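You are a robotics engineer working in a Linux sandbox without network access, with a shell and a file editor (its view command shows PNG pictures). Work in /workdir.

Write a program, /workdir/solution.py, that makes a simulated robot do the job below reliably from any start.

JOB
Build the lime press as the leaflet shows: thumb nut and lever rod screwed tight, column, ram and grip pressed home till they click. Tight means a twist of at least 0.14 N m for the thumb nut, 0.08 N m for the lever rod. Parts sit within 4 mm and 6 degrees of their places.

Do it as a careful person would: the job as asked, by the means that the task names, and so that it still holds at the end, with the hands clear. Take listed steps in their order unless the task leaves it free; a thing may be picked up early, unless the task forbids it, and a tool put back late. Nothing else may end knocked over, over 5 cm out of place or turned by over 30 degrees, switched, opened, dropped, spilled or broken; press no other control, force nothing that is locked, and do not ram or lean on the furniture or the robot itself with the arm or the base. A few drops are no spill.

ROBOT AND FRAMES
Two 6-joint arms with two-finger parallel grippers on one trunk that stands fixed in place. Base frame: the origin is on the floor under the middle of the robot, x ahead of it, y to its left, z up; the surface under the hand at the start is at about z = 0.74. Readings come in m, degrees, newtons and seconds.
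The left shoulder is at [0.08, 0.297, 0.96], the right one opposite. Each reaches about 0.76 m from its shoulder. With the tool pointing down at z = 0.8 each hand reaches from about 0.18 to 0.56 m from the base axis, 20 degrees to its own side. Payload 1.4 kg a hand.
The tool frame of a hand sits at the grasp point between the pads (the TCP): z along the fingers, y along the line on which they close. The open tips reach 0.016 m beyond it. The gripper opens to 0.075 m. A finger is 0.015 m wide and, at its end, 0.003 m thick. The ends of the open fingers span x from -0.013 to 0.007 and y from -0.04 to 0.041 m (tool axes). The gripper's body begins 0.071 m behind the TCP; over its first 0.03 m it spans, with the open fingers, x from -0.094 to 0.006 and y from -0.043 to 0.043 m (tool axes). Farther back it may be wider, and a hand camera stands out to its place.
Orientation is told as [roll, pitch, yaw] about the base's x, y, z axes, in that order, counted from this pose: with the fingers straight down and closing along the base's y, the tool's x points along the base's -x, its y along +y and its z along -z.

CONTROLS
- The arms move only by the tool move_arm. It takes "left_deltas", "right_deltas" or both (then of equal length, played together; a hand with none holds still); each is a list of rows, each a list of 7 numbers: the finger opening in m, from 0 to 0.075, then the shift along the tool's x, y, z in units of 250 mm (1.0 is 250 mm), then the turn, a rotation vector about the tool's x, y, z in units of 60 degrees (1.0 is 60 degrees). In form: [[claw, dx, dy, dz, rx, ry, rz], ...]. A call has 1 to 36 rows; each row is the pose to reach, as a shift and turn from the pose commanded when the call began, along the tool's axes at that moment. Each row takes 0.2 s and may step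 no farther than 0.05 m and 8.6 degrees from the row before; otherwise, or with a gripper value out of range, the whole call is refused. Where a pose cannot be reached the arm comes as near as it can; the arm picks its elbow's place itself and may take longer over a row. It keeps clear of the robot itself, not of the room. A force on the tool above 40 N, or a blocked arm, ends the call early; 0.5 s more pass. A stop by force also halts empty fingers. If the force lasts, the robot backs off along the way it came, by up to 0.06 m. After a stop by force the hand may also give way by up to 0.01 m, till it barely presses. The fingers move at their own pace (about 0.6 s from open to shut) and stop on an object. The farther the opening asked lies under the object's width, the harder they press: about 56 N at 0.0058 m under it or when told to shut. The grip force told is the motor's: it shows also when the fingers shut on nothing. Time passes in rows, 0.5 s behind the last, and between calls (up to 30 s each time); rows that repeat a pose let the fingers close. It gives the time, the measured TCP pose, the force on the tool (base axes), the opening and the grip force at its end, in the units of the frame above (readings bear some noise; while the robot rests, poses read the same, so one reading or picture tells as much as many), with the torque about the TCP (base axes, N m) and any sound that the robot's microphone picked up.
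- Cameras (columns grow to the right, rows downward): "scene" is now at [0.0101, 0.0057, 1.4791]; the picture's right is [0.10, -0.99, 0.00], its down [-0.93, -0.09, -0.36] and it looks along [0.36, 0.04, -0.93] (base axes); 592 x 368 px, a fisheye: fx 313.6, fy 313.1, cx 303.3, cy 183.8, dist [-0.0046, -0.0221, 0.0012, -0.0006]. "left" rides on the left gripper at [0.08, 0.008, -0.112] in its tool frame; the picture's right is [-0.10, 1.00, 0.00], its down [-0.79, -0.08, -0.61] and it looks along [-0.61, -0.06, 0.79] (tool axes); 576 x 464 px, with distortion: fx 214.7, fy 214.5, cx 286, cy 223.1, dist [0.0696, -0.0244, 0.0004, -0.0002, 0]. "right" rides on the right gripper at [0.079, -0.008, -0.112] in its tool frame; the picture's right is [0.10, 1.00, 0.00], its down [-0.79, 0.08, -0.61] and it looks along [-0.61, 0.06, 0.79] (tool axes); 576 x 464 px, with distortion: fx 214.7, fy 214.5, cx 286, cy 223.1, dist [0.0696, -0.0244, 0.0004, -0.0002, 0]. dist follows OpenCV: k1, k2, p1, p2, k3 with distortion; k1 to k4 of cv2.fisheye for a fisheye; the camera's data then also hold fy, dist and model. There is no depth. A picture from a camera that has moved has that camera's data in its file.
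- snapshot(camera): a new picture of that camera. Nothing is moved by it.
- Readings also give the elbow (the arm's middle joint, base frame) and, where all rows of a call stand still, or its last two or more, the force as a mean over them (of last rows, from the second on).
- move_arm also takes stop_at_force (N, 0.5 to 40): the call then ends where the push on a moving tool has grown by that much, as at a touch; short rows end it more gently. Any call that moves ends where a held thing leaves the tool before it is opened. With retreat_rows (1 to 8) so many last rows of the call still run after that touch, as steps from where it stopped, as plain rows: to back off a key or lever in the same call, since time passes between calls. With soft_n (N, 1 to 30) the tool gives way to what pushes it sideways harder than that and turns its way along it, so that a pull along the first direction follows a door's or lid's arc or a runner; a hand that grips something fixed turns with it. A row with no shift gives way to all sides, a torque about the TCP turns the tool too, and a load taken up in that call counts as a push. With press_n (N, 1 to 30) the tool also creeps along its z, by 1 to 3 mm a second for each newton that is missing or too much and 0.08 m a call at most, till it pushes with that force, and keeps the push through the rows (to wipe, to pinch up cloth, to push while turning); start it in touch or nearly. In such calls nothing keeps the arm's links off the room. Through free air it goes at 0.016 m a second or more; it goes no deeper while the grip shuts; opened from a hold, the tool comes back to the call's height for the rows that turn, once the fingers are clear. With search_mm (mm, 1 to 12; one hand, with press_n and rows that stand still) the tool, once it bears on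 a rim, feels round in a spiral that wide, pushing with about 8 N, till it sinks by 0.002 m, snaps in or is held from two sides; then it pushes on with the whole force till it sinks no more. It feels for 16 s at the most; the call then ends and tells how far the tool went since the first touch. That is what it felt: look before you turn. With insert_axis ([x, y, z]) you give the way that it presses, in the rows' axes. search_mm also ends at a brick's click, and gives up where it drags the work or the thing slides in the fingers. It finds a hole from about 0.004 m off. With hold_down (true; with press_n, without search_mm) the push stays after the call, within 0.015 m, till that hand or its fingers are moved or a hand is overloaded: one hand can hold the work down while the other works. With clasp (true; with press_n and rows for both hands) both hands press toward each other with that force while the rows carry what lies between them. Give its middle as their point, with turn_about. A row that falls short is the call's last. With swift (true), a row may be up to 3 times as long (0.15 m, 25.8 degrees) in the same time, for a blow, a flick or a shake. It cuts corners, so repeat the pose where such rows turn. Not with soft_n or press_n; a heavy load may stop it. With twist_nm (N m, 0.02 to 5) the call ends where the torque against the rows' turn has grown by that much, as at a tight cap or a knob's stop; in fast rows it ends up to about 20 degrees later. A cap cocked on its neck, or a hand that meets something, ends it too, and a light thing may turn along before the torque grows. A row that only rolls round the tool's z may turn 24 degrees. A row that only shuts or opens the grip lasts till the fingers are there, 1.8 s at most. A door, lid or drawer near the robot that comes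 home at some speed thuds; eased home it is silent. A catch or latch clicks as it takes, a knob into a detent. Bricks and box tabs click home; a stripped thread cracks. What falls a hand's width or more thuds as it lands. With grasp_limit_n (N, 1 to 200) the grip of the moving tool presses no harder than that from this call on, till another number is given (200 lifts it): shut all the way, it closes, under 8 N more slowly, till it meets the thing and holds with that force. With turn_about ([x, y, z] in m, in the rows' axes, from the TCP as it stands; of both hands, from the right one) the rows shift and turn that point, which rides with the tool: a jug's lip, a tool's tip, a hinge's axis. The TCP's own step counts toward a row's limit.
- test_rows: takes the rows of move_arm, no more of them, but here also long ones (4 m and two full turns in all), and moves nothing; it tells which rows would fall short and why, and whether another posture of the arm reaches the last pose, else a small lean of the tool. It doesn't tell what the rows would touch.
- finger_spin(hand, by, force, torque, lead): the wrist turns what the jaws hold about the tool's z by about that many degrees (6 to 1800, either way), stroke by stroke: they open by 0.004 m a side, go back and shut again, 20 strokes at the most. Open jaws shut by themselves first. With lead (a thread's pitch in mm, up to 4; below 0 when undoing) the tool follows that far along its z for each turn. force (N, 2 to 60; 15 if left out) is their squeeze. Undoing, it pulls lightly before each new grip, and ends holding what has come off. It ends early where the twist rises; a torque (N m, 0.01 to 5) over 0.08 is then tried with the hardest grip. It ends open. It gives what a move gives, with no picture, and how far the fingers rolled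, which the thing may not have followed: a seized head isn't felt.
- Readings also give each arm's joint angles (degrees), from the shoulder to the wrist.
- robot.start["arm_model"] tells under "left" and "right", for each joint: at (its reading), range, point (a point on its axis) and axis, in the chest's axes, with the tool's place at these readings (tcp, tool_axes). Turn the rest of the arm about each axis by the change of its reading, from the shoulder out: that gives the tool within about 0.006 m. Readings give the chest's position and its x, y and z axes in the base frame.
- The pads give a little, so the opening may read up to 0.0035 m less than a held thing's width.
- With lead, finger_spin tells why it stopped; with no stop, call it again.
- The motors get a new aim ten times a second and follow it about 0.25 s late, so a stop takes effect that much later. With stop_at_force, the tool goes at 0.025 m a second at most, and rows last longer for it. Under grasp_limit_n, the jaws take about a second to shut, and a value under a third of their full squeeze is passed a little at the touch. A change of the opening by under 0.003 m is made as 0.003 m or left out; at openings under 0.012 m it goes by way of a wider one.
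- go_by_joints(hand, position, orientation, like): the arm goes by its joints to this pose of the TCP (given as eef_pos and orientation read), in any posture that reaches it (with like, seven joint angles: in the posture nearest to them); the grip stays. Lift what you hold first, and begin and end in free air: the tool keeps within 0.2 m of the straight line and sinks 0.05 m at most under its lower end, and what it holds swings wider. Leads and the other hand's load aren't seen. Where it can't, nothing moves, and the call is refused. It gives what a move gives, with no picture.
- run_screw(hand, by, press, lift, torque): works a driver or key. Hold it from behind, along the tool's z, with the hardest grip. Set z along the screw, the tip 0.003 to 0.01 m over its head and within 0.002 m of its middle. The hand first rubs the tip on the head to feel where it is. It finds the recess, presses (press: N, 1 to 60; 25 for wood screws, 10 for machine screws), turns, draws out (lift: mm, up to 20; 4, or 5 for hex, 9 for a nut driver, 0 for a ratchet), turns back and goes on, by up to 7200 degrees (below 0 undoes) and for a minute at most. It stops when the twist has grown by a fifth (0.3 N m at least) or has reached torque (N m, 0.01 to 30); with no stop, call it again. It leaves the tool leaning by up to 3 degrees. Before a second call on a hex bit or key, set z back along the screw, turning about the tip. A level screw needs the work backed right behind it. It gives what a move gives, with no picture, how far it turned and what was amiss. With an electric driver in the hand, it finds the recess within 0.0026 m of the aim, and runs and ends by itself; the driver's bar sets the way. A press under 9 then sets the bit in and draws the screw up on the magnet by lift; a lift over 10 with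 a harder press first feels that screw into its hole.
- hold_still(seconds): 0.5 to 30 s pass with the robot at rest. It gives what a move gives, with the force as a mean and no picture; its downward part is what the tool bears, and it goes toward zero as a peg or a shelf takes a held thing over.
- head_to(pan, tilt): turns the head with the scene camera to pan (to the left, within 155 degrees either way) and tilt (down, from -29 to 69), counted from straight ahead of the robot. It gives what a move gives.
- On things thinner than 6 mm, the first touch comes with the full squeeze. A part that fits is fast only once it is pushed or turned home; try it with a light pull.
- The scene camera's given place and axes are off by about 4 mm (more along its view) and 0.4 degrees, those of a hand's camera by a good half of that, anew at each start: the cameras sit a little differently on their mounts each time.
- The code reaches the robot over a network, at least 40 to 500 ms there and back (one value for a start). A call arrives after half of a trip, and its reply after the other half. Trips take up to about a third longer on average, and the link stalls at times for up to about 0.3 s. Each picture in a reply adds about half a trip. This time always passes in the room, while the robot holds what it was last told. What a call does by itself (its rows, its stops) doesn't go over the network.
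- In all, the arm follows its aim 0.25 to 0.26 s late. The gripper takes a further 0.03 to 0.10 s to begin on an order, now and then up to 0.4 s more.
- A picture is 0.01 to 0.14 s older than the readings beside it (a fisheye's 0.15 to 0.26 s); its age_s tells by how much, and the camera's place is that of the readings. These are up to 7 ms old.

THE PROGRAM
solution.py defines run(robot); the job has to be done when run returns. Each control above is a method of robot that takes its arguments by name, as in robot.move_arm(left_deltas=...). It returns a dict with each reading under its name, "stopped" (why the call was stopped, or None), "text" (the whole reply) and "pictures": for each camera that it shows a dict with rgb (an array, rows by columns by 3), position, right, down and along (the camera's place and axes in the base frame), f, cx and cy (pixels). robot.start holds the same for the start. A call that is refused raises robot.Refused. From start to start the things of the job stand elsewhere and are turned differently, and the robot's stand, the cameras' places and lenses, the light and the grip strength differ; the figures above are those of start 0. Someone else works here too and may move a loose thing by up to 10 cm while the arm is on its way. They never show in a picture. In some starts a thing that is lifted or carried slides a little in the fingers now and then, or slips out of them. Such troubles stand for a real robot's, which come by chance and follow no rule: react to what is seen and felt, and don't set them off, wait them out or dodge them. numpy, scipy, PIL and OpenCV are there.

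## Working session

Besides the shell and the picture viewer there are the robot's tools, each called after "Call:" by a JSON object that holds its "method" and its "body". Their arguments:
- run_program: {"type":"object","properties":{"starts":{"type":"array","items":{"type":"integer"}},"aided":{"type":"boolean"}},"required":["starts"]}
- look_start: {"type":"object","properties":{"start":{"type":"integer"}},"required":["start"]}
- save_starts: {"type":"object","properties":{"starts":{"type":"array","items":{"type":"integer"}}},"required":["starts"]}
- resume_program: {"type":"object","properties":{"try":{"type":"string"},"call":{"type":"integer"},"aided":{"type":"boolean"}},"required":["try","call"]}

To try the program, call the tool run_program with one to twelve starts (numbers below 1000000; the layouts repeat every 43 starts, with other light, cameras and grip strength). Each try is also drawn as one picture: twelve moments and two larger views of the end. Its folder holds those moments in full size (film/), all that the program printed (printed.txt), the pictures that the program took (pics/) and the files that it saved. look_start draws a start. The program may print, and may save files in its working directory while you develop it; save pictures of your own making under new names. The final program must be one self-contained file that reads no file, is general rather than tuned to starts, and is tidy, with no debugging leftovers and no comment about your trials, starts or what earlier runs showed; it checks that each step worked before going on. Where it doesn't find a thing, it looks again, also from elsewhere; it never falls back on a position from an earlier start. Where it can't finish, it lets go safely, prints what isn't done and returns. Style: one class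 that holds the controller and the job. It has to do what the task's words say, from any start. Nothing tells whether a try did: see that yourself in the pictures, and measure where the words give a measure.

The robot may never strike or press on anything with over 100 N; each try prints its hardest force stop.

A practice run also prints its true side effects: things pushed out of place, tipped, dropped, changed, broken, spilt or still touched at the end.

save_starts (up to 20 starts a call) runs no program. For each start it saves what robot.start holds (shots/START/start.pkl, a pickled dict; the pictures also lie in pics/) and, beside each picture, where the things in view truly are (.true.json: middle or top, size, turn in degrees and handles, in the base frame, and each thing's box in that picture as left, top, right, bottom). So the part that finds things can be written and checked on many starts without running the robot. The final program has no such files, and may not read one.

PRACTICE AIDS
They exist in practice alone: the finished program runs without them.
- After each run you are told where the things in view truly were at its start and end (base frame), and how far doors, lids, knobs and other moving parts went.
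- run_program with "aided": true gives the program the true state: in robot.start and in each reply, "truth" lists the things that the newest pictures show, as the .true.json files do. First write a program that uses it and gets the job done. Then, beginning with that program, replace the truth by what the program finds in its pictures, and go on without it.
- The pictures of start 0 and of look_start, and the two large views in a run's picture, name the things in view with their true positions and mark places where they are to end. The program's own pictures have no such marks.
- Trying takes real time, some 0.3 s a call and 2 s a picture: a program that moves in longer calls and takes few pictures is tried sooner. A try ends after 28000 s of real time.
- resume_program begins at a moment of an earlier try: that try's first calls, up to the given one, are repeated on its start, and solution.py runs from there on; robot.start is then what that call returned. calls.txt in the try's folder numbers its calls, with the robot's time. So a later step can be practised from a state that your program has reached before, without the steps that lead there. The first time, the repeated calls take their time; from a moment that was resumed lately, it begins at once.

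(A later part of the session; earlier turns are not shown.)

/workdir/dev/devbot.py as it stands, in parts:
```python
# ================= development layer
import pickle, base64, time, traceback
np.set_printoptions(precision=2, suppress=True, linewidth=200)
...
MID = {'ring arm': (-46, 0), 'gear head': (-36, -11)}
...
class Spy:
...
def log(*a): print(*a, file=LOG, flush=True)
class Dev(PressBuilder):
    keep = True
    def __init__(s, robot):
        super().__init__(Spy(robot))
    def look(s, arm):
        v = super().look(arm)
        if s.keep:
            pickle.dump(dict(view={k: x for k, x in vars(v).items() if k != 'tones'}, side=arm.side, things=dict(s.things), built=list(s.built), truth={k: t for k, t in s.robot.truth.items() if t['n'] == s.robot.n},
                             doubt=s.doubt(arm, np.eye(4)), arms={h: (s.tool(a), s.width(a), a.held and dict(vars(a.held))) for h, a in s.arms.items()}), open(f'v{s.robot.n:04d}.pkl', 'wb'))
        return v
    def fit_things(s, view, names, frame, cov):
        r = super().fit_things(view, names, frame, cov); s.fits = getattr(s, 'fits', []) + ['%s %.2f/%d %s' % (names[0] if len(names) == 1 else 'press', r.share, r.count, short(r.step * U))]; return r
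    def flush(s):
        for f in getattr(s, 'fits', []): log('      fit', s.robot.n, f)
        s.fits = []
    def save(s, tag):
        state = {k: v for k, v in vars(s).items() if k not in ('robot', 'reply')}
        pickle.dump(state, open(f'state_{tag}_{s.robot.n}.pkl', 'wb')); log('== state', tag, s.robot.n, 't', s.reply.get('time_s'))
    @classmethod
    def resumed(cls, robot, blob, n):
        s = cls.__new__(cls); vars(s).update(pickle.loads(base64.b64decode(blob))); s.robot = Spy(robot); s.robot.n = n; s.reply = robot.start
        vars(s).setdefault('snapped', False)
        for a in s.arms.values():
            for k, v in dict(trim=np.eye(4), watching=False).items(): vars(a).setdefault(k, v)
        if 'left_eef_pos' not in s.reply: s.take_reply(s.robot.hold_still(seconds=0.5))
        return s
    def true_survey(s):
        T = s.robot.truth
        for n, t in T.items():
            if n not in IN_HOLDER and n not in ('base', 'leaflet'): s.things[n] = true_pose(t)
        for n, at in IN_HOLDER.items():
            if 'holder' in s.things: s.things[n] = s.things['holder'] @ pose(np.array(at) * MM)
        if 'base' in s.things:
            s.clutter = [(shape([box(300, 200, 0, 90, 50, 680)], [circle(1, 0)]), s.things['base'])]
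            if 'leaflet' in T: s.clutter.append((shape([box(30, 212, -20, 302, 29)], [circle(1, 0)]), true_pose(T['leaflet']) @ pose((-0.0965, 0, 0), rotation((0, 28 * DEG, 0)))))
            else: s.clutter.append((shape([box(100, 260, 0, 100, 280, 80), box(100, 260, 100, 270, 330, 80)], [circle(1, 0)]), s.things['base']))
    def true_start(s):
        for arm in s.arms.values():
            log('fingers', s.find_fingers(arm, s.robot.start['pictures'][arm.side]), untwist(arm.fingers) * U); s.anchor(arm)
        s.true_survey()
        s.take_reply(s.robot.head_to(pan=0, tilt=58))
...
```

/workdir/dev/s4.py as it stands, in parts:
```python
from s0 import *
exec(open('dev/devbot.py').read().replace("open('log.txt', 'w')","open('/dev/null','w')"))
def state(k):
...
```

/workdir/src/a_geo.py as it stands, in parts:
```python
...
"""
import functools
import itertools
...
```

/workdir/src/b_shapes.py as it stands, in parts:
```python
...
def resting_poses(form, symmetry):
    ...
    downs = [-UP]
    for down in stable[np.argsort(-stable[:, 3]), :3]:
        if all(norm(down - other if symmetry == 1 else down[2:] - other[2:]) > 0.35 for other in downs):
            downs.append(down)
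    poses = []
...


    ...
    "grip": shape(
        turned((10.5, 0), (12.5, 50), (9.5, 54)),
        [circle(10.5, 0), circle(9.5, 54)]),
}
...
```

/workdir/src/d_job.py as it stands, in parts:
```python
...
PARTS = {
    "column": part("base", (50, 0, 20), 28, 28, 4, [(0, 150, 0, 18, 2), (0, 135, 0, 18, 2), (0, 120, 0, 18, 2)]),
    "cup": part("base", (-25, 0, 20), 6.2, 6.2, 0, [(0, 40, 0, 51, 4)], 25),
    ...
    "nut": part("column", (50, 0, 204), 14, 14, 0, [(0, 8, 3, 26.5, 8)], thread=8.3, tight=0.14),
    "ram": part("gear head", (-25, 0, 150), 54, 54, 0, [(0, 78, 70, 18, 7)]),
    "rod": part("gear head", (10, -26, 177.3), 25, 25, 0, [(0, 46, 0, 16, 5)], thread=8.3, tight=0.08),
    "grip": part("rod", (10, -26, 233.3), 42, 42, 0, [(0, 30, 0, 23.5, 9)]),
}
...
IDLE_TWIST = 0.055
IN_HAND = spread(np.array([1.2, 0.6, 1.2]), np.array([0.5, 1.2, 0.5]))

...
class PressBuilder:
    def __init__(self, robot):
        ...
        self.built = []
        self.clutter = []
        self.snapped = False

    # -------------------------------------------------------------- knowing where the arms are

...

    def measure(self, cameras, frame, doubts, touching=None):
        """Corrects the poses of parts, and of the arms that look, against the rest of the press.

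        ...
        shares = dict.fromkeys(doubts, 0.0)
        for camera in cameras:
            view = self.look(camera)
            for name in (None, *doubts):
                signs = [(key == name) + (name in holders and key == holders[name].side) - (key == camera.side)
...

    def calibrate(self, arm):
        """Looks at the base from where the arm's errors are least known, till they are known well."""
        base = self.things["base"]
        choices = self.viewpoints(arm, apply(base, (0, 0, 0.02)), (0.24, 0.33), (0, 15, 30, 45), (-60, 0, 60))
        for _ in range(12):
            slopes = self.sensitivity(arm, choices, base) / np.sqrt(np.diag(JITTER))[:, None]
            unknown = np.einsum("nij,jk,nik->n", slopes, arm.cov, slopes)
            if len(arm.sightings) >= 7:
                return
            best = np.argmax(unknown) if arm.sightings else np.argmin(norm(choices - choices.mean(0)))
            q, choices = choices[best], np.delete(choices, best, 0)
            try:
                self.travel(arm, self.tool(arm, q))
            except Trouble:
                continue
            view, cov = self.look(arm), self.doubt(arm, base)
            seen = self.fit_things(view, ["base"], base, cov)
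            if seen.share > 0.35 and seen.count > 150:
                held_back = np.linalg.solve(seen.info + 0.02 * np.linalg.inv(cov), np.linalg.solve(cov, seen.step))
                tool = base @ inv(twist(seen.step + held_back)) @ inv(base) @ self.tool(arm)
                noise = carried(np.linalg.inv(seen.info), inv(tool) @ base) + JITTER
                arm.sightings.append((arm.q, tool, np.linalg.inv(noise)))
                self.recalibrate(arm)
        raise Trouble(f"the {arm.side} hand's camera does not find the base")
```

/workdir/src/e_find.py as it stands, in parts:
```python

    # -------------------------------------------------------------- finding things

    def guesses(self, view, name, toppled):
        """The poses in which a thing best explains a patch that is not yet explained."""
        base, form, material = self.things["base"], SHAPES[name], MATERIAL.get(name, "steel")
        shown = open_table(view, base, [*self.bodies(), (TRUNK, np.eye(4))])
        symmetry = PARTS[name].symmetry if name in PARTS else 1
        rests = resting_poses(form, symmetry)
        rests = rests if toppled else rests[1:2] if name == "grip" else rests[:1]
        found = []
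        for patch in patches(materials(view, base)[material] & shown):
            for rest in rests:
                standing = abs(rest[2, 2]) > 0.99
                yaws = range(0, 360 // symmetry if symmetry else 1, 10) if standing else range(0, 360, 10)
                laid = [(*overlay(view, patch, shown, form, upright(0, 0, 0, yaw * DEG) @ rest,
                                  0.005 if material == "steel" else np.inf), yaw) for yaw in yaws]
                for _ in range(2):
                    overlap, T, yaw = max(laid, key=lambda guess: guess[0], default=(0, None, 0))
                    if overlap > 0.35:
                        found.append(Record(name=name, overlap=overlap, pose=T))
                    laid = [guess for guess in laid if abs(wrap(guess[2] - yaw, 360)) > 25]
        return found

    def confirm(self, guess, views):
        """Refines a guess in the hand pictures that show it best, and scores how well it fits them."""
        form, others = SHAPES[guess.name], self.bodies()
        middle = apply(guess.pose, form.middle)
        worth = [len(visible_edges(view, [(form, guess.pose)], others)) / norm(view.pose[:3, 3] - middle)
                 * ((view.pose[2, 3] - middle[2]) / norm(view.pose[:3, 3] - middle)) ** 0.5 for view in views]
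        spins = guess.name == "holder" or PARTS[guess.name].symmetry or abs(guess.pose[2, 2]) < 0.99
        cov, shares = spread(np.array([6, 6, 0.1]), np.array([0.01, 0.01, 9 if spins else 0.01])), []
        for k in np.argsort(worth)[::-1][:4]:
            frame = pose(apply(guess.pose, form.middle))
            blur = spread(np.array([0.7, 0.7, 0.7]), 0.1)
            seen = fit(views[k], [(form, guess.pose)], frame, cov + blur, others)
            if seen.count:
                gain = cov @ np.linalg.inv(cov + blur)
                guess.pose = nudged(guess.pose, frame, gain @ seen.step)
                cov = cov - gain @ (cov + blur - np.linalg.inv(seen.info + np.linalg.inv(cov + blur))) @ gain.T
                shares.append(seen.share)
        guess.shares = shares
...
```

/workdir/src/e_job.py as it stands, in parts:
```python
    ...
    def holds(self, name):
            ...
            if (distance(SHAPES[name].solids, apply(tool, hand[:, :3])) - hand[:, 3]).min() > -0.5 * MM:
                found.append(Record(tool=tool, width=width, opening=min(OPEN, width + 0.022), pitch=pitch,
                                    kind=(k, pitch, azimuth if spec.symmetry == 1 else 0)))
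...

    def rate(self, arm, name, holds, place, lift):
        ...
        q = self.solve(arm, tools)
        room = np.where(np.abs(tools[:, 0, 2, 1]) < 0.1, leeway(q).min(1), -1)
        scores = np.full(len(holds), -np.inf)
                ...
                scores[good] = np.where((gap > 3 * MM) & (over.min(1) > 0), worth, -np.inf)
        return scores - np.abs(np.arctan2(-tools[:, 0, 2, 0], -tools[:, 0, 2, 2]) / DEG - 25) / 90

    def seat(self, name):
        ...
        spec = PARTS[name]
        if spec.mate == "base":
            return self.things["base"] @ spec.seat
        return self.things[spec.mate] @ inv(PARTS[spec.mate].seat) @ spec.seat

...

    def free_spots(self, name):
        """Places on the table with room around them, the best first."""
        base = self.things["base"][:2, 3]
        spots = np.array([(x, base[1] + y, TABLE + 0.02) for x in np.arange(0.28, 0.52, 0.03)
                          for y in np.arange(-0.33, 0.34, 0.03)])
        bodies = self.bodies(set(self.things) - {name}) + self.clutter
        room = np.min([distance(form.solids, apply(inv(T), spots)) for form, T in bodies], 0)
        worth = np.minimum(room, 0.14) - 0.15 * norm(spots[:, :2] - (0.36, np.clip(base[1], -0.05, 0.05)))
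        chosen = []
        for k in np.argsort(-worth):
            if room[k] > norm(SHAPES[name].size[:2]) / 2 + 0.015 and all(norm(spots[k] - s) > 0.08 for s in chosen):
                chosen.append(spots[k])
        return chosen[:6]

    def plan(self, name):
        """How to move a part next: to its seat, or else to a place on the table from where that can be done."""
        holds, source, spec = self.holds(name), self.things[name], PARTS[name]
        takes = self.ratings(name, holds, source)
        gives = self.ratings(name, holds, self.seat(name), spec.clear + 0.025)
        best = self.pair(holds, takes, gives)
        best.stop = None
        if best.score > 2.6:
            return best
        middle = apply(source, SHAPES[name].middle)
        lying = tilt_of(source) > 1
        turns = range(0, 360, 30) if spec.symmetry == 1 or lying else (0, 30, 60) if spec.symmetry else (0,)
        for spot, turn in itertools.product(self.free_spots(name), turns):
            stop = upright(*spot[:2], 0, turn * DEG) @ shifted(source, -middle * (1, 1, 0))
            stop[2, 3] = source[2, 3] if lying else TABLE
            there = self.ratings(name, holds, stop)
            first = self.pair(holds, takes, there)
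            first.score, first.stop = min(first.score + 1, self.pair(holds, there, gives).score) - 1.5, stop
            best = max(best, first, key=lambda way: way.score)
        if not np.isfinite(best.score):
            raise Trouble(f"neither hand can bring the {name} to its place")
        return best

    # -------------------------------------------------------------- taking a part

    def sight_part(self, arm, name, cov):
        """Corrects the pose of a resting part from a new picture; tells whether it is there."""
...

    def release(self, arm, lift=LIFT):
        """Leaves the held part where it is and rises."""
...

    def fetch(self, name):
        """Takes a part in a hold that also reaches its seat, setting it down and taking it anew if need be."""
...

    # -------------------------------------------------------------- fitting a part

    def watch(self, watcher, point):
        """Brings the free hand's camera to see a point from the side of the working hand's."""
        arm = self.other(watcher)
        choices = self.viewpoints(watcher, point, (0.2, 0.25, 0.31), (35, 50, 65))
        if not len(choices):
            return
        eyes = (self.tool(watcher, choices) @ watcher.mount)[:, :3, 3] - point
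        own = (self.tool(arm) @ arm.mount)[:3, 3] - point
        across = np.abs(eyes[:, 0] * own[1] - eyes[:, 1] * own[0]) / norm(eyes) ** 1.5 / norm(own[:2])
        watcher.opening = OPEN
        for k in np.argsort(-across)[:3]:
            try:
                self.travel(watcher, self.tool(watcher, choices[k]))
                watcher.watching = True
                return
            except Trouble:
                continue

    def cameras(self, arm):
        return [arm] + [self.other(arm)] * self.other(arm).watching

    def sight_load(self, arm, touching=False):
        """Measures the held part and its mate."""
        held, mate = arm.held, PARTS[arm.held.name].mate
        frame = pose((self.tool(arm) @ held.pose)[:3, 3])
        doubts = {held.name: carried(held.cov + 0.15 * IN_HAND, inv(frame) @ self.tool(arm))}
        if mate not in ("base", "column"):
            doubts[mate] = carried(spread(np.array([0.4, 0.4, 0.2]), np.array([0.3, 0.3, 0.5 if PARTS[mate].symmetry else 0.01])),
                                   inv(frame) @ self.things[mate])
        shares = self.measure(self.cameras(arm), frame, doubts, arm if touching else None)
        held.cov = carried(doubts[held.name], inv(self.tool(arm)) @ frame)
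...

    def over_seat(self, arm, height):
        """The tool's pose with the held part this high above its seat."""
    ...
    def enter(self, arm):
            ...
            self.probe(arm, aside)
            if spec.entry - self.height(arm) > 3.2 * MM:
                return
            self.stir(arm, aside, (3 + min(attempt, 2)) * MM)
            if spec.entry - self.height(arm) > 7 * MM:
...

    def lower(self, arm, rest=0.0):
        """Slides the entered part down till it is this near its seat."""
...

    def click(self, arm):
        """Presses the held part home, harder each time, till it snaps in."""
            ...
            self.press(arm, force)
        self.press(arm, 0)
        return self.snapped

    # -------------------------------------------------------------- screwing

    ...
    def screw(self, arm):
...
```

View /workdir/tmp/a.png

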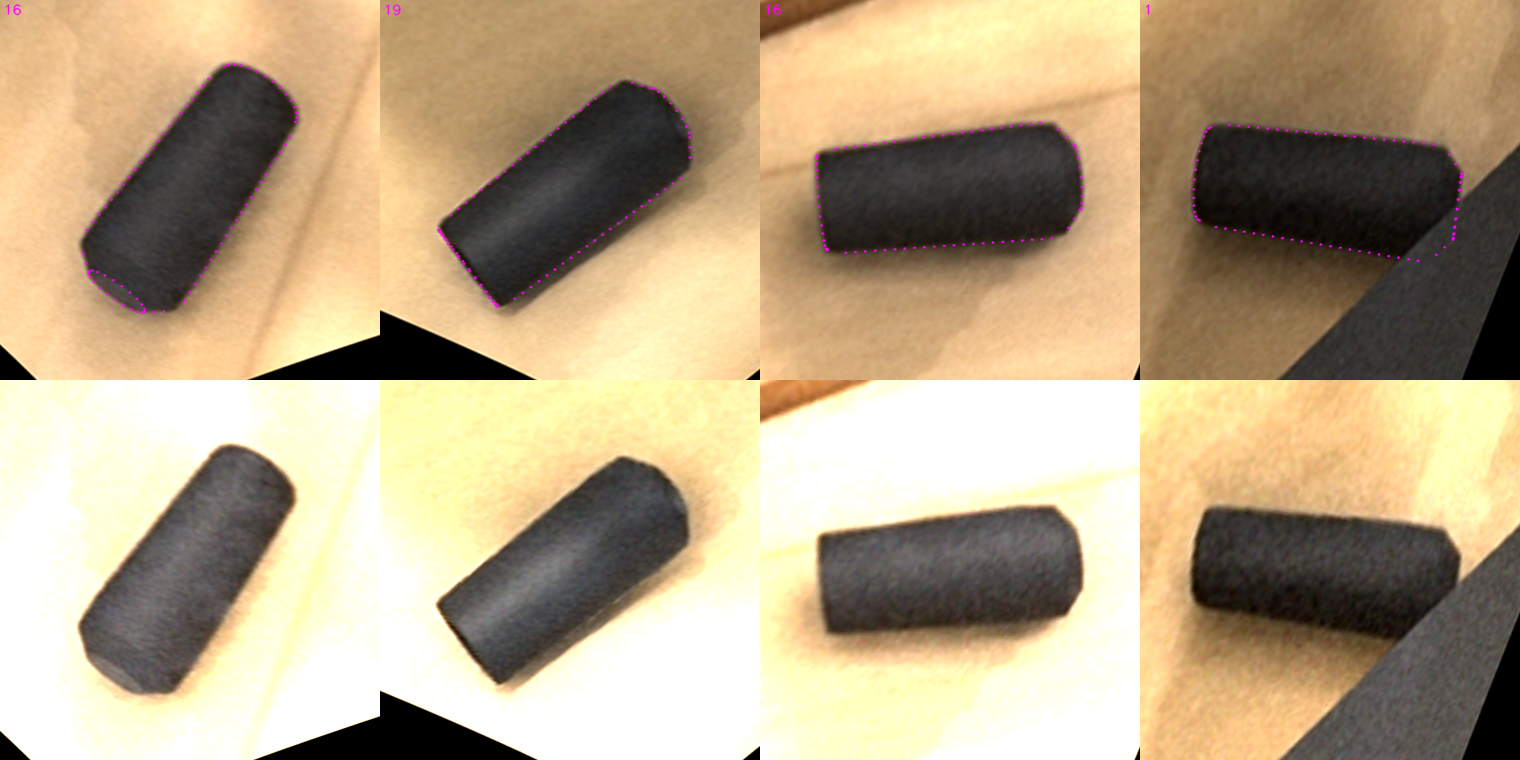

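```bash
cd /workdir && export OMP_NUM_THREADS=1 OPENBLAS_NUM_THREADS=1
git init -q . 2>/dev/null; printf 'runs\nshots\npics\ntmp\nstart0\n__pycache__\nsolution.py\n' > .gitignore; git add -A >/dev/null 2>&1; git -c user.name=a -c user.email=a@b commit -qm wip; 
python3 - <<'E'
p='src/b_shapes.py'; s=open(p).read()
s=s.replace('''        turned((10.5, 0), (12.5, 50), (9.5, 54)),
        [circle(10.5, 0), circle(9.5, 54)]),''','''        turned((10.7, 0), (12.3, 49.2), (6.9, 53.9)),
        [circle(10.3, 0), circle(6.9, 53.9)]),''')
s=s.replace('''    for down in stable[np.argsort(-stable[:, 3]), :3]:
''','''    for down in stable[np.argsort(-stable[:, 3]), :3]:
        down = down if symmetry else np.array([norm(down[:2]), 0, down[2]])
''')
open(p,'w').write(s)

p='src/d_job.py'; s=open(p).read()
s=s.replace('"column": part("base", (50, 0, 20), 28, 28, 4, [(0, 150, 0, 18, 2), (0, 135, 0, 18, 2), (0, 120, 0, 18, 2)]),',
 '"column": part("base", (50, 0, 20), 28, 28, 4, [(0, z, 0, 18, 2) for z in (150, 135, 120)], catch=5),')
s=s.replace('"ram": part("gear head", (-25, 0, 150), 54, 54, 0, [(0, 78, 70, 18, 7)]),','"ram": part("gear head", (-25, 0, 148.5), 55.5, 55.5, 0, [(0, 78, 70, 18, 7)], catch=6),')
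s=s.replace('(10, -26, 177.3), 25, 25, 0, [(0, 46, 0, 16, 5)], thread=8.3,','(10, -26, 179), 23, 23, 0, [(0, 46, 0, 16, 5)], thread=8.3,')
s=s.replace('"grip": part("rod", (10, -26, 233.3), 42, 42, 0, [(0, 30, 0, 23.5, 9)]),','"grip": part("rod", (10, -26, 235), 42, 42, 0, [(0, 30, 0, 23.3, 9), (0, 30, 0, 23.3, 12.5)], catch=8),')
s=s.replace('''        self.clutter = []
        self.snapped = False
''','''        self.clutter = []
        self.racked = list(IN_HOLDER)
        self.snapped = False
''')
s=s.replace('''IN_HAND = spread(''','''NEIGHBOURS = shape([box(300, 200, 0, 90, 50, 680), box(150, 200, 0, 300, 300, 750)])
SLID = spread(np.array([4, 0.6, 4]), np.array([0.5, 6, 0.5]))
IN_HAND = spread(''')
a=s.index('    def calibrate(self, arm):')
s=s[:a]+'''    def calibrate(self, arm):
        """Looks at the base from where the arm's errors are least known; gives the pictures."""
        base, taken = self.things["base"], []
        choices = self.viewpoints(arm, apply(base, (0, 0, 0.02)), (0.24, 0.33), (0, 15, 30, 45), (-60, 0, 60))
        while len(arm.sightings) < 7:
            if not len(choices) or len(taken) > 14:
                raise Trouble(f"the {arm.side} hand's camera does not find the base")
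            slopes = self.sensitivity(arm, choices, base) / np.sqrt(np.diag(JITTER))[:, None]
            unknown = np.einsum("nij,jk,nik->n", slopes, arm.cov, slopes)
            best = np.argmax(unknown) if arm.sightings else np.argmin(norm(choices - choices.mean(0)))
            q, choices = choices[best], np.delete(choices, best, 0)
            try:
                self.travel(arm, self.tool(arm, q))
            except Trouble:
                continue
            view, cov = self.look(arm), self.doubt(arm, base)
            taken.append((view, arm.q))
            seen = self.fit_things(view, ["base"], base, cov)
            if seen.share > 0.35 and seen.count > 150:
                held_back = np.linalg.solve(seen.info + 0.02 * np.linalg.inv(cov), np.linalg.solve(cov, seen.step))
                tool = base @ inv(twist(seen.step + held_back)) @ inv(base) @ self.tool(arm)
                noise = carried(np.linalg.inv(seen.info), inv(tool) @ base) + JITTER
                arm.sightings.append((arm.q, tool, np.linalg.inv(noise)))
                self.recalibrate(arm)
        for view, q in taken:
            view.pose = self.tool(arm, q) @ self.camera(arm)
        return [view for view, _ in taken]
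'''
open(p,'w').write(s)

open('src/e_find.py','w').write('''
    # -------------------------------------------------------------- finding things

    def overview(self, pan=0):
        """A picture of the table from the head, with the arms blocked out."""
        if abs(self.reply["head pan, tilt"] - np.array([pan, 58])).max() > 1:
            self.take_reply(self.robot.head_to(pan=pan, tilt=58))
            self.take_reply(self.robot.hold_still(seconds=0.5))
        view = make_view(self.robot.snapshot(camera="scene")["pictures"]["scene"])
        for arm in self.arms.values():
            block_out_hand(view, self.tool(arm), self.width(arm))
        return view

    def guesses(self, view, name, toppled=False):
        """The poses in which a thing best explains the patches that nothing else does."""
        base, form, material = self.things["base"], SHAPES[name], MATERIAL.get(name, "steel")
        shown = open_table(view, base, [*self.bodies(set(self.things) - self.group(name)), (TRUNK, np.eye(4))])
        if shown.mean() < 0.03:
            return []
        symmetry = PARTS[name].symmetry if name in PARTS else 1
        rests = resting_poses(form, symmetry)
        rests = rests if toppled else rests[1:2] if name == "grip" else rests[:1]
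        found = []
        for patch, rest in itertools.product(patches(materials(view, base)[material] & shown), rests):
            span = 360 if abs(rest[2, 2]) < 0.99 else 360 // symmetry if symmetry else 1
            laid = [(*overlay(view, patch, shown, form, upright(0, 0, 0, yaw * DEG) @ rest,
                              0.005 if material == "steel" else np.inf), yaw) for yaw in range(0, span, 10)]
            for _ in range(3):
                overlap, T, yaw = max(laid, key=lambda guess: guess[0], default=(0, None, 0))
                if overlap > 0.35 and (name != "holder" or T[:3, 0] @ (T - base)[:3, 3] > 0):
                    found.append(Record(overlap=overlap, pose=T))
                laid = [guess for guess in laid if abs(wrap(guess[2] - yaw, span)) > 25]
        return sorted(found, key=lambda guess: -guess.overlap)[:12]

    def confirm(self, name, T, views, doubt=6):
        """Refines a pose in the hand pictures that show it best; gives it with the share of its edges found."""
        form, others = SHAPES[name], self.bodies(set(self.things) - self.group(name))
        rays = [view.pose[:3, 3] - apply(T, form.middle) for view in views]
        worth = [len(visible_edges(view, [(form, T)], others)) * abs(ray[2]) ** 0.5 / norm(ray) ** 1.5
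                 for view, ray in zip(views, rays)]
        spins = name == "holder" or PARTS[name].symmetry or abs(T[2, 2]) < 0.99
        cov, shares = spread(np.array([doubt, doubt, 0.1]), np.array([0.01, 0.01, 1.5 * doubt if spins else 0.01])), []
        for k in np.argsort(worth)[::-1][:4]:
            frame, prior = pose(apply(T, form.middle)), cov + spread(0.4 if len(views) == 1 else 1, 0.1)
            seen = fit(views[k], [(form, T)], frame, prior, others)
            if seen.count:
                gain = cov @ np.linalg.inv(prior)
                T = nudged(T, frame, gain @ seen.step)
                cov = cov - gain @ (prior - np.linalg.inv(seen.info + np.linalg.inv(prior))) @ gain.T
                shares.append(seen.share)
        return Record(pose=T, share=sum(shares) / max(len(shares), min(2, len(views))))

    def best_guess(self, name, guesses, views):
        """The guess that the hand pictures bear out best, or None."""
        best = Record(score=0.5, pose=None)
        for guess in guesses:
            seen = self.confirm(name, guess.pose, views)
            if seen.share + 0.3 * guess.overlap > best.score and seen.share > 0.28:
                best = Record(score=seen.share + 0.3 * guess.overlap, pose=seen.pose)
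        return best.pose

    def group(self, name):
        """The things that move along with this one."""
        return {name, *self.racked} if name == "holder" else {name}

    def note(self, name, T):
        """Records where a thing is; None if that is not known."""
        for each in self.group(name):
            self.things.pop(each, None)
            if T is not None:
                self.things[each] = T if each == name else T @ pose(np.array(IN_HOLDER[each]) * MM)

    def survey(self):
        """Finds the base, calibrates both arms on it and finds all the parts."""
        for arm in self.arms.values():
            self.find_fingers(arm, self.robot.start["pictures"][arm.side])
            self.anchor(arm)
            self.slide(arm, tool_pose((*self.tool(arm)[:2, 3], 1.05), 0, 30 * DEG), 0.03)
        for arm in self.arms.values():
            self.park(arm)
        for pan in (0, 15, -15):
            view = self.overview(pan)
            base = find_base(view)
            if base is not None:
                break
        else:
            raise Trouble("the base is nowhere to be seen")
        self.note("base", base)
        self.note("leaflet", find_leaflet(view, base))
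        for guess in self.guesses(view, "holder")[:1]:
            self.note("holder", guess.pose)
        self.clutter, pictures = [(NEIGHBOURS, base), (shape([box(400, 450, 0, 40, 140, 40)]), base)], []
        for arm in self.arms.values():
            pictures += self.calibrate(arm)
            self.park(arm)
        self.clutter.pop()
        view = self.overview(pan)
        for name in (*MATERIAL, "cup", "strainer", "dome", "nut"):
            self.note(name, self.best_guess(name, self.guesses(view, name), pictures))

    def peek(self, point):
        """Hand pictures of a point on the table, from both arms if they get there."""
        views = []
        for arm in self.arms.values():
            choices = self.viewpoints(arm, point, (0.24, 0.3, 0.38), (-15, 0, 15, 30, 45, 60))
            eyes = (self.tool(arm, choices) @ arm.mount)[:, :3, 3] - point if len(choices) else np.zeros((0, 3))
            for k in np.argsort(-eyes[:, 2] / norm(eyes) ** 2)[:3]:
                try:
                    arm.opening = OPEN
                    self.travel(arm, self.tool(arm, choices[k]))
                except Trouble:
                    continue
                views.append(self.look(arm))
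                self.park(arm)
                break
        return views

    def search(self, name):
        """Looks for a thing that is not where it was, first from the head and then from near by."""
        self.note(name, None)
        for arm in self.arms.values():
            self.park(arm)
        for pan in (0, 12, -12):
            guesses, spots = self.guesses(self.overview(pan), name, name != "holder"), []
            for guess in guesses:
                spot = apply(guess.pose, SHAPES[name].middle)
                if len(spots) < 3 and all(norm(spot - other) > 0.08 for other in spots):
                    spots.append(spot)
            for spot in spots + [apply(self.things["base"], (0.1, 0, 0))]:
                views = self.peek(spot)
                near = [guess for view in views for guess in self.guesses(view, name, name != "holder")]
                self.note(name, self.best_guess(name, guesses + near, views) if views else None)
                if name in self.things:
                    return
        raise Trouble(f"the {name} is nowhere to be seen")

    def sight_part(self, arm, name):
        """Measures a resting part from close by, also if it has been moved."""
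        view, loose = self.look(arm), "holder" if name in self.racked else name
        T, form = self.things[loose], SHAPES[loose]
        around = pose(apply(T, form.middle))
        turns = (0, 30, -30) if name == "sleeve" else (0, 180) if tilt_of(T) > 1 else (0,)
        fits = [self.confirm(loose, nudged(T, around, np.r_[np.zeros(5), turn * DEG]), [view], 4) for turn in turns]
        if max(seen.share for seen in fits) < 0.42:
            fits += [self.confirm(loose, guess.pose, [view], 4) for guess in self.guesses(view, loose)]
        best = max(fits, key=lambda seen: seen.share)
        self.note(loose, best.pose if best.share > 0.28 else None)
        if name not in self.things:
            raise Trouble(f"the {loose} is not where it was")
        if name in self.racked:
            frame = pose(apply(self.things[name], SHAPES[name].middle))
            seen = self.fit_things(view, [name], frame, spread(np.array([1, 1, 0.3]), np.array([0.5, 0.5, 0.01])))
            self.things[name] = nudged(self.things[name], frame, seen.step * (seen.share > 0.25))
''')

p='src/e_job.py'; s=open(p).read()
s=s.replace("opening=min(OPEN, width + 0.022)","opening=min(OPEN, width + 0.02)")
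s=s.replace("room = np.where(np.abs(tools[:, 0, 2, 1]) < 0.1, leeway(q).min(1), -1)","room = leeway(q).min(1)")
s=s.replace("        return scores - np.abs(np.arctan2(-tools[:, 0, 2, 0], -tools[:, 0, 2, 2]) / DEG - 25) / 90","        lean = np.arctan2(-tools[:, 0, 2, 0], -tools[:, 0, 2, 2]) / DEG\n        return scores - np.abs(lean - 25) / 90 - 2 * np.abs(tools[:, 0, 2, 1])")
s=s.replace('''        if spec.mate == "base":
            return self.things["base"] @ spec.seat
''','''        if spec.mate not in self.built:
            return self.things["base"] @ spec.seat
''')
a=s.index('    def free_spots('); b=s.index('    def release(')
s=s[:a]+'''    def free_spots(self, name):
        """Places on the table with room around them, the best first."""
        base = self.things["base"]
        spots = bench_grid(base, 0.03)[2:-2, 2:-2].reshape(-1, 3) + 0.005 * UP
        spots = spots[(spots[:, 0] > 0.27) & (spots[:, 0] < 0.52)]
        bodies = self.bodies(set(self.things) - {name}) + self.clutter
        room = np.min([distance(form.solids, apply(inv(T), spots)) for form, T in bodies], 0)
        worth = np.minimum(room, 0.14) - 0.15 * norm(spots[:, :2] - (0.36, np.clip(base[1, 3], -0.05, 0.05)))
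        chosen = []
        for k in np.argsort(-worth):
            if room[k] > norm(SHAPES[name].size[:2]) / 2 + 0.015 and all(norm(spots[k] - s) > 0.08 for s in chosen):
                chosen.append(spots[k])
        return chosen[:8]

    def foreseen(self, name, holds, place, lift=LIFT):
        """The ratings of holds as they will be at a part's turn, with the parts before it built in."""
        things = self.things
        before = itertools.takewhile(lambda other: other != name, PARTS)
        self.things = {**things, **{other: self.seat(other) for other in before if other not in self.built}}
        ratings = self.ratings(name, holds, place, lift)
        self.things = things
        return ratings

    def plan(self, name, early=False):
        """How to move a part next: to its seat, or else to a place on the table from where that can be done.

        early plans for a part whose turn has not come, and gives None if it can stay where it is till then.
        """
        holds, source, spec = self.holds(name), self.things[name], PARTS[name]
        takes = self.foreseen(name, holds, source)
        gives = self.foreseen(name, holds, self.seat(name), spec.clear + 0.025)
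        best = self.pair(holds, takes, gives)
        best.stop = None
        if early and np.max(takes) > 1:
            return None
        if early:
            takes = self.ratings(name, holds, source)
        if best.score < 2.6 and name not in self.racked:
            middle, lying = apply(source, SHAPES[name].middle), tilt_of(source) > 1
            turns = range(0, 360, 30) if spec.symmetry == 1 or lying else (0, 30, 60) if spec.symmetry else (0,)
            for spot, turn in itertools.product(self.free_spots(name), turns):
                stop = upright(*spot[:2], 0, turn * DEG) @ shifted(source, -middle * (1, 1, 0))
                stop[2, 3] += TABLE - apply(stop, SHAPES[name].skin)[:, 2].min()
                first = self.pair(holds, takes, self.ratings(name, holds, stop))
                if first.score - 0.5 > best.score:
                    then = self.pair(holds, self.foreseen(name, holds, stop), gives)
                    first.score, first.stop = min(first.score + 1, then.score) - 1.5, stop
                    best = max(best, first, key=lambda way: way.score)
        if early and best.stop is None:
            return None
        if not np.isfinite(best.score):
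            raise Trouble(f"neither hand can bring the {name} to its place")
        return best

    # -------------------------------------------------------------- taking a part

    def grasp(self, arm, name, hold):
        """Comes down on a part from above and shuts the fingers on it."""
        goal = self.things[name] @ hold.tool
        self.slide(arm, shifted(goal, (LIFT - 0.01) * UP))
        self.slide(arm, shifted(goal, MM * UP), learn=True)
        self.settle(arm, goal, within=0.8 * MM)
        self.set_fingers(arm, 0.0, grasp_limit_n=PARTS[name].squeeze)
        if abs(self.width(arm) - hold.width + 0.5 * MM) > 4 * MM:
            self.set_fingers(arm, hold.opening)
            self.slide(arm, shifted(goal, LIFT * UP))
            raise Trouble(f"the fingers missed the {name}")
        off = untwist(inv(self.tool(arm)) @ self.things.pop(name) @ hold.tool) * [1, 0, 1, 0, 1, 0]
        arm.held = Record(name=name, pose=twist(off) @ inv(hold.tool), width=self.width(arm), cov=IN_HAND)

    def take(self, name, plan):
        """Picks a part up as planned; does not if a close look shows it elsewhere than the plan had it."""
        arm, expected = plan.arm, self.things[name] @ plan.take.tool
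        self.park(self.other(arm))
        arm.opening = plan.take.opening
        self.travel(arm, shifted(expected, LIFT * UP))
        self.sight_part(arm, name)
        change = untwist(inv(expected) @ self.things[name] @ plan.take.tool)
        if norm(change[:3]) > 9 * MM or norm(change[3:]) > 7 * DEG:
            return False
        self.grasp(arm, name, plan.take)
        self.racked = [other for other in self.racked if other != name]
        self.slide(arm, shifted(self.tool(arm), LIFT * UP), learn=True)
        arm.held.pose = arm.held.pose @ plan.take.tool @ inv(plan.give.tool)
        return True

'''+s[b:]
a=s.index('    def fetch('); b=s.index('    # -------------------------------------------------------------- fitting a part')
s=s[:a]+'''    def fetch(self, name, early=False):
        """Takes a part in a hold that also reaches its seat, setting it down and taking it anew if need be."""
        for _ in range(6):
            if name not in self.things:
                self.search("holder" if name in self.racked else name)
            plan = self.plan(name, early)
            if plan is None:
                return None
            if self.take(name, plan):
                if plan.stop is None:
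                    return plan.arm
                self.put_down(plan.arm, plan.stop)
        raise Trouble(f"the {name} cannot be brought into a good hold")

'''+s[b:]
s=s.replace('''        """Measures the held part and its mate."""
        held, mate = arm.held, PARTS[arm.held.name].mate
        frame = pose((self.tool(arm) @ held.pose)[:3, 3])
''','''        """Measures the held part and its mate; gives the share of the part's edges that was found."""
        held, mate = arm.held, PARTS[arm.held.name].mate
        views = [self.look(camera) for camera in self.cameras(arm)]
        usual, slid = (self.fit_things(views[0], [held.name], self.tool(arm), cov) for cov in (IN_HAND, SLID))
        if slid.share > usual.share + 0.06:
            held.pose, held.cov = twist(slid.step) @ held.pose, IN_HAND + np.linalg.inv(slid.info + np.linalg.inv(SLID))
        frame = pose((self.tool(arm) @ held.pose)[:3, 3])
''')
s=s.replace('''            doubts[mate] = carried(spread(np.array([0.4, 0.4, 0.2]), np.array([0.3, 0.3, 0.5 if PARTS[mate].symmetry else 0.01])),
                                   inv(frame) @ self.things[mate])
        shares = self.measure(self.cameras(arm), frame,''','''            play = spread(np.array([0.4, 0.4, 0.2]), np.array([0.3, 0.3, 0.5 if PARTS[mate].symmetry else 0.01]))
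            doubts[mate] = carried(play, inv(frame) @ self.things[mate])
        shares = self.measure(self.cameras(arm), views, frame,''')
s=s.replace('''            if spec.entry - self.height(arm) > 3.2 * MM:
                return
''','''            if spec.entry - self.height(arm) > 3.2 * MM and spec.entry > 0.012:
                return
''')
a=s.index('    def lower('); b=s.index('    def click(')
s=s[:a]+'''    def lower(self, arm):
        """Slides the entered part down to its seat, its catch or its thread, rocking it where it sticks."""
        spec, force = PARTS[arm.held.name], 1.5
        rest = spec.catch + spec.thread
        for _ in range(14):
            height = self.height(arm)
            if height < rest + 1.5 * MM:
                return
            if force > 7:
                self.stir(arm, 0, 2.5 * MM, 4)
                self.sight_load(arm, touching=True)
                force = 3
                continue
            goal = max(rest, height - 0.03)
            self.slide(arm, self.over_seat(arm, goal), 0.006, push=self.push(arm, force))
            force += min(3, 0.5 * max(0, self.height(arm) - goal) / MM)
        raise Trouble(f"the {arm.held.name} does not slide down")

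'''+s[b:]
s=s.replace('''        self.press(arm, 0)
        return self.snapped
''','''        self.press(arm, 0)
        if not self.snapped:
            raise Trouble(f"the {arm.held.name} does not click")
''')
s=s.replace("if (resisted and left < 2.5 * spec.lead) or left < -0.5 * spec.lead:","if resisted:")
s+='''
    # -------------------------------------------------------------- building

    def is_seated(self, arm, name):
        """Measures a part that was let go on the press and tells whether it sits in its place."""
        spec, seat = PARTS[name], self.seat(name)
        for _ in range(3):
            cameras, frame = self.cameras(arm), self.things[name]
            doubts = {name: spread(np.array([1.5, 1.5, 2.5]), np.array([3.5, 3.5, 1 if spec.symmetry else 0.01]))}
            if self.measure(cameras, [self.look(camera) for camera in cameras], frame, doubts)[name]:
                off = inv(seat) @ self.things[name]
                return norm(apply(off, SHAPES[name].middle) - SHAPES[name].middle) < 3 * MM and tilt_of(off) < 4.5 * DEG
            self.watch(self.other(arm), apply(seat, SHAPES[name].middle))
        return False

    def fit_in(self, arm):
        """Brings the held part into its seat, makes it fast if it clicks or screws, and lets go."""
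        spec, self.snapped = PARTS[arm.held.name], False
        self.bring(arm)
        self.enter(arm)
        self.lower(arm)
        if spec.catch:
            self.click(arm)
        if spec.thread:
            self.screw(arm)
        self.release(arm, 0.05)

    def install(self, name):
        arm = self.fetch(name)
        self.fit_in(arm)
        if not self.is_seated(arm, name):
            raise Trouble(f"the {name} does not sit in its place")
        self.built.append(name)

    def build(self):
        self.survey()
        for name in PARTS:
            if name in self.things and name not in self.racked:
                self.fetch(name, early=True)
        for name in PARTS:
            self.install(name)
        for arm in self.arms.values():
            self.park(arm)
'''
open(p,'w').write(s)
p='src/d_job.py'; s=open(p).read()
s=s.replace("def measure(self, cameras, frame, doubts, touching=None):","def measure(self, cameras, views, frame, doubts, touching=None):").replace('''        for camera in cameras:
            view = self.look(camera)
''','''        for camera, view in zip(cameras, views):
''')
open(p,'w').write(s)
E
python3 - <<'E'
import pickle; r=pickle.load(open('/workdir/runs/022_start1/scene0.pkl','rb')); print(list(r)); print([k for k in pickle.load(open('/workdir/shots/0/start.pkl','rb')) if 'head' in k])
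E
```

```text
['stopped', 'text', 'taken', 'truth', 'pictures']
['head pan, tilt']bash: git: command not found
```

```bash
cd /workdir && export OMP_NUM_THREADS=1 OPENBLAS_NUM_THREADS=1 && rm -f .gitignore && python3 - <<'E'
p='src/e_job.py'; s=open(p).read()
s=s.replace('''        self.slide(arm, shifted(self.tool(arm), LIFT * UP), learn=True)
        arm.held.pose = arm.held.pose @ plan.take.tool @ inv(plan.give.tool)
        return True
''','''        if not self.is_entered(arm):
            arm.held.pose = arm.held.pose @ plan.take.tool @ inv(plan.give.tool)
            self.slide(arm, shifted(self.tool(arm), LIFT * UP), learn=True)
        return True
''')
a=s.index('    def watch('); b=s.index('    def cameras(')
s=s[:a]+'''    def watch(self, watcher, point):
        """Brings the free hand's camera to a new place from where it sees a point across the other's view."""
        arm = self.other(watcher)
        choices = self.viewpoints(watcher, point, (0.2, 0.25, 0.31), (35, 50, 65))
        if not len(choices):
            return
        eyes = (self.tool(watcher, choices) @ watcher.mount)[:, :3, 3] - point
        own = (self.tool(arm) @ arm.mount)[:3, 3] - point
        worth = np.abs(eyes[:, 0] * own[1] - eyes[:, 1] * own[0]) / norm(eyes) ** 1.5 / norm(own[:2])
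        stack = point + np.linspace(0, 0.03, 4)[:, None] * UP
        for k, eye in enumerate(eyes + point):
            covered = [hidden(form.solids, apply(inv(T), stack), apply(inv(T), eye), 4 * MM)
                       for form, T in self.bodies() if distance(form.solids, apply(inv(T), point)) > 0.012]
            worth[k] *= (1 - 0.7 * np.any(covered, 0).mean()) * min(1, norm(choices[k] - watcher.q) / (20 * DEG))
        watcher.opening = OPEN
        for k in np.argsort(-worth)[:3]:
            try:
                self.travel(watcher, self.tool(watcher, choices[k]))
                watcher.watching = True
                return
            except Trouble:
                continue

'''+s[b:]
s=s.replace('''    def over_seat(self''','''    def is_over_seat(self, arm):
        return norm((self.tool(arm) @ arm.held.pose - self.seat(arm.held.name))[:2, 3]) < 0.015

    def is_entered(self, arm):
        return self.is_over_seat(arm) and self.height(arm) < PARTS[arm.held.name].entry - 4 * MM > 8 * MM

    def over_seat(self''',1)
a=s.index('    def fit_in(')
s=s[:a]+'''    def fit_in(self, arm):
        """Brings the held part into its seat, makes it fast if it clicks or screws, and lets go."""
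        spec = PARTS[arm.held.name]
        if not self.is_entered(arm):
            self.snapped = False
            self.bring(arm)
            self.enter(arm)
        self.lower(arm)
        if spec.catch:
            self.click(arm)
        if spec.thread:
            self.screw(arm)
        self.release(arm, 0.05)

    def recover(self, arm):
        """Brings an arm into a safe state after trouble."""
        if arm.held:
            self.set_fingers(arm, 0.0, grasp_limit_n=PARTS[arm.held.name].squeeze)
        if arm.held and self.width(arm) < arm.held.width / 2:
            if self.is_entered(arm):
                self.things[arm.held.name] = self.tool(arm) @ arm.held.pose
            self.set_fingers(arm, min(OPEN, arm.held.width + 0.018))
            arm.held = None
        if arm.held and self.is_entered(arm):
            self.sight_load(arm, touching=True)
        elif self.clearance(arm, arm.q[None], load=self.load(arm))[0] < 0.012:
            self.slide(arm, shifted(self.tool(arm), 0.045 * UP))

    def persist(self, step, *arguments):
        """Tries a step several times, putting things in order after each failure."""
        for tries_left in range(5, -1, -1):
            try:
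                return step(*arguments)
            except Trouble as trouble:
                print("Trouble:", trouble)
                for arm in self.arms.values():
                    with contextlib.suppress(Trouble):
                        self.recover(arm)
                if not tries_left:
                    raise

    def install(self, name):
        arm = next((arm for arm in self.arms.values() if arm.held), None) or self.fetch(name)
        self.fit_in(arm)
        if not self.is_seated(arm, name) and not (PARTS[name].catch or PARTS[name].thread):
            raise Trouble(f"the {name} does not sit in its place")
        self.built.append(name)

    def build(self):
        self.survey()
        for name in PARTS:
            if name in self.things and name not in self.racked:
                self.persist(self.fetch, name, True)
        for name in PARTS:
            self.persist(self.install, name)
        for arm in self.arms.values():
            self.park(arm)
'''
open(p,'w').write(s)
p='src/a_geo.py'; s=open(p).read(); s=s.replace('import functools','import contextlib\nimport functools'); open(p,'w').write(s)

p='dev/devbot.py'; s=open(p).read()
a=s.index('class Dev(')
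s=s[:a]+'''class Dev(PressBuilder):
    keep = True
    def __init__(s, robot):
        super().__init__(Spy(robot))
    def look(s, arm):
        v = super().look(arm)
        if s.keep: s.dump(v, arm.side)
        return v
    def overview(s, pan=0):
        v = super().overview(pan); s.dump(v, 'scene'); return v
    def dump(s, v, side):
        pickle.dump(dict(view={k: x for k, x in vars(v).items() if k != 'tones'}, side=side, things=dict(s.things), built=list(s.built), racked=list(s.racked), truth={k: t for k, t in s.robot.truth.items() if t['n'] == s.robot.n},
                         arms={h: (s.tool(a), s.width(a), a.held and dict(vars(a.held))) for h, a in s.arms.items()}), open(f'v{s.robot.n:04d}.pkl', 'wb'))
    def fit_things(s, view, names, frame, cov):
        r = super().fit_things(view, names, frame, cov); s.fits = getattr(s, 'fits', []) + ['%s %.2f/%d' % (names[0] if len(names) == 1 else 'press', r.share, r.count)]; return r
    def flush(s):
        f, s.fits = getattr(s, 'fits', []), []
        return ' '.join(f[-10:])
    def save(s, tag):
        state = {k: v for k, v in vars(s).items() if k not in ('robot', 'reply')}
        pickle.dump(state, open(f"state_{tag.replace(' ', '')}_{s.robot.n}.pkl", 'wb')); log('== state', tag, s.robot.n, 't', s.reply.get('time_s'))
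    @classmethod
    def resumed(cls, robot, blob, n):
        s = cls.__new__(cls); vars(s).update(pickle.loads(base64.b64decode(blob))); s.robot = Spy(robot); s.robot.n = n; s.reply = robot.start
        if 'left_eef_pos' not in s.reply: s.take_reply(s.robot.hold_still(seconds=0.5))
        return s
    def true_base(s):
        b = s.things['base']; return upright(round(b[0, 3] / 0.05 + 0.1) * 0.05 - 0.005, round((b[1, 3] - 0.03) / 0.05) * 0.05 + 0.03, TABLE)
    def error(s, n):
        t = s.robot.truth.get(n)
        if t is None or n not in s.things: return None
        return short((apply(inv(s.things['base']) @ s.things[n], SHAPES[n].middle) - apply(inv(s.true_base()), t['centre'])) * 1e3) + ('' if t['n'] >= s.robot.n - 1 else 'old')
    def survey(s):
        if 'base' in s.things: return
        super().survey(); s.flush(); log('survey', {n: s.error(n) for n in (*MATERIAL, 'cup', 'strainer', 'dome', 'nut')}, 'leaflet' in s.things); s.save('survey')
    def sight_load(s, arm, touching=False):
        s.flush(); r = super().sight_load(arm, touching); log('   load', s.robot.n, 'touch' * touching, 'est', s.where(arm), 'true', s.true_off(arm.held.name), s.flush()); return r
    def where(s, arm): return short(untwist(inv(s.things['base'] @ PARTS[arm.held.name].seat) @ s.tool(arm) @ arm.held.pose) * U)
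    def true_off(s, n):
        t = s.robot.truth.get(n)
        if t is None or t['n'] < s.robot.n - 1: return None
        return '%s yaw %d tilt %d' % (short((inv(s.true_base() @ PARTS[n].seat) @ np.r_[t['centre'], 1])[:3] * 1e3 - (*MID.get(n, (0, 0)), SHAPES[n].size[2] * 500)), t['yaw'] + 90, t['tilt'])
    def confirm(s, name, T, views, doubt=6):
        r = super().confirm(name, T, views, doubt); s.fits = getattr(s, 'fits', []) + ['%s~%.2f' % (name, r.share)]; return r
    def sight_part(s, arm, name):
        before = s.error(name); s.flush()
        try: super().sight_part(arm, name)
        finally: log('   part', s.robot.n, name, 'error', before, '->', s.error(name), s.flush())
    def search(s, name):
        log('   search', name, s.robot.n, s.robot.truth.get(name)); s.save('search'); super().search(name); log('   found', s.error(name), 'tilt %.0f' % (tilt_of(s.things[name]) / DEG), s.robot.truth.get(name))
    def tell(s, arm, tag, pic=False):
        log('  ', tag, s.robot.n, s.where(arm), 'F', s.reply[arm.side + '_contact_force'], 'w', s.width(arm), *((s.look(s.other(arm)) and s.true_off(arm.held.name),) if pic else ()))
    def plan(s, name, early=False):
        t = time.process_time(); p = super().plan(name, early)
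        if p: log('---', name, 'early' * early, p.arm.side, p.take.kind, 'score %.1f' % p.score, 'stop', None if p.stop is None else short(untwist(p.stop) * U), 'cpu %.1f' % (time.process_time() - t), 't', s.reply.get('time_s'))
        return p
    def probe(s, arm, aside):
        super().probe(arm, aside); s.tell(arm, 'probe')
    def stir(s, arm, *a, **k):
        super().stir(arm, *a, **k); s.tell(arm, 'stir')
    def lower(s, arm):
        s.save(arm.held.name + 'in'); super().lower(arm); s.tell(arm, 'lowered', bool(s.robot.truth))
    def swing(s, arm, goal, height, force=0):
        m = super().swing(arm, goal, height, force)
        if arm.opening == 0:
            if s.robot.truth: s.keep, k = False, s.keep; s.look(arm); s.keep = k
            log('   swing %.0f h %.1f' % (goal / DEG, height * 1e3), s.where(arm), 'M %.2f' % m, 'w', s.width(arm), s.true_off(arm.held.name))
        return m
    def press(s, arm, force, rows=3):
        r = super().press(arm, force, rows); s.tell(arm, 'press %g' % force); return r
    def is_seated(s, arm, name):
        s.flush(); r = super().is_seated(arm, name)
        log('   seated', name, r, short(untwist(inv(s.things['base'] @ PARTS[name].seat) @ s.things[name]) * U), 'true', s.true_off(name), s.flush()); return r
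    def recover(s, arm):
        if arm.side == 'left': log('!!! trouble', s.robot.n, sys.exc_info()[1]); s.save('trouble')
        super().recover(arm)
    def install(s, name):
        if name in s.built: return
        super().install(name); s.save(name)
def short(v): return '[' + ' '.join('%.1f' % x for x in v) + ']'
def begin(robot):
    return Dev.resumed(robot, BLOB, CALL) if BLOB else Dev(robot)
'''
s=s.replace('import pickle, base64, time, traceback','import pickle, base64, time, traceback, sys')
open(p,'w').write(s)
E
cat > dev/x13.py <<'E'
def run(robot):
    s = begin(robot)
    try: s.build()
    except Exception: log(traceback.format_exc()); print('FAILED', s.built[-1:])
    s.overview(); log('END', s.reply['time_s'], {n: s.true_off(n) for n in PARTS})
E
cat > dev/p5.py <<'E'
"""offline plans on surveyed layouts"""
from s4 import *
def world(k):
    f=f'tmp/world{k}.pkl'
    if os.path.exists(f): things=pickle.load(open(f,'rb')); s=Dev.__new__(Dev); vars(s).update(pickle.load(open(glob.glob(f'runs/022_start{k}/state_calib*')[0],'rb'))); s.things=things; s.racked=list(IN_HOLDER)
    else:
        s,v,V=state(k); s.racked=list(IN_HOLDER)
        for name in (*MATERIAL,'cup','strainer','dome','nut'): s.note(name,s.best_guess(name,s.guesses(v,name),V))
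        pickle.dump(s.things,open(f,'wb'))
    s.clutter=[(NEIGHBOURS,s.things['base'])]; s.reply={'left_gripper_width':.075,'right_gripper_width':.075}; return s
def plans(s):
    out=[]
    for n in PARTS:
        if n in s.things and n not in s.racked:
            b=s.plan(n,True)
            if b: s.things[n]=b.stop; out.append('early:'+n)
    for n in PARTS:
        if n in s.things:
            try:
                b=s.plan(n); out.append('%s%d%s%.0f'%(b.arm.side[0],b.take.pitch,'/' if b.stop is None else '*',b.score))
            except Trouble: out.append('--%s--'%n)
        else: out.append('?'+n)
        s.things[n]=s.seat(n); s.built.append(n)
    return out
if __name__=='__main__':
  for k in map(int,sys.argv[1:]):
    s=world(k); print('%2d'%k,' '.join('%-6s'%o for o in plans(s)),flush=True)
E
python3 dev/p5.py 1 2 3 5 8 9 > tmp/o1 2>&1 & python3 dev/p5.py 12 13 14 16 17 19 > tmp/o2 2>&1; wait; cat tmp/o1 tmp/o2
```

```text
 1 l35/6  r35/5  l35/3  l35/4  l25/5  l25/6  l25/5  l25/6  l35/5  r45/5  r45/4  l-120*3
 2 r25/6  l35/6  l45/5  r25/4  r25/5  ?dome  l25*4  l45/5  r35/5  r35/5  r25/5  r65/4 
 3 l25/6  r35/5  l15*3  l25/4  l25/5  l25/6  l-30*4 l15*4  r45/4  l35/5  l35/4  r55/4 
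 5 r35/6  r35/6  l25*3  r25/4  l25/5  r25/6  l45/5  l0*4   r35/4  r35/5  r35/4  r-60/3
 8 l55/5  r35/6  l45*3  r35/4  l25/5  r35/5  l45/4  l0*4   l35/4  r45/5  r45/4  l78/4 
 9 l55/5  l35/6  l35*3  l55/4  l25/5  l25/6  l35/5  l25/6  l35/5  l65/4  r55/4  r-60*3
12 l45/5  r35/5  l45/3  l35/4  l25/5  r35/5  l25/5  l15/3  l25/5  r45/5  r45/4  r90/4 
13 r25/6  l35/6  l45/4  r25/4  l-30/3 r25/6  r35/5  l-15*4 r25/5  r35/5  r25/5  r90/3 
14 l45/5  l35/6  l45/5  l45/4  l25/5  l35/5  l35/5  l25/5  l35/5  l55/5  l55/4  l55/3 
16 r25/6  r-15/4 l35/3  r25/4  l25/4  r25/6  r35/5  l0*4   r25/5  r35/5  r25/5  r55/4 
17 r25/6  r35/6  r45/4  r25/4  r25/5  r25/6  r45/4  l35/4  r35/5  r35/5  r35/4  r90/4 
19 r35/6  l35/6  l25*3  r25/4  r35/5  r25/6  r45/4  r45/5  r45/4  r35/5  r35/4  r55/4 
```

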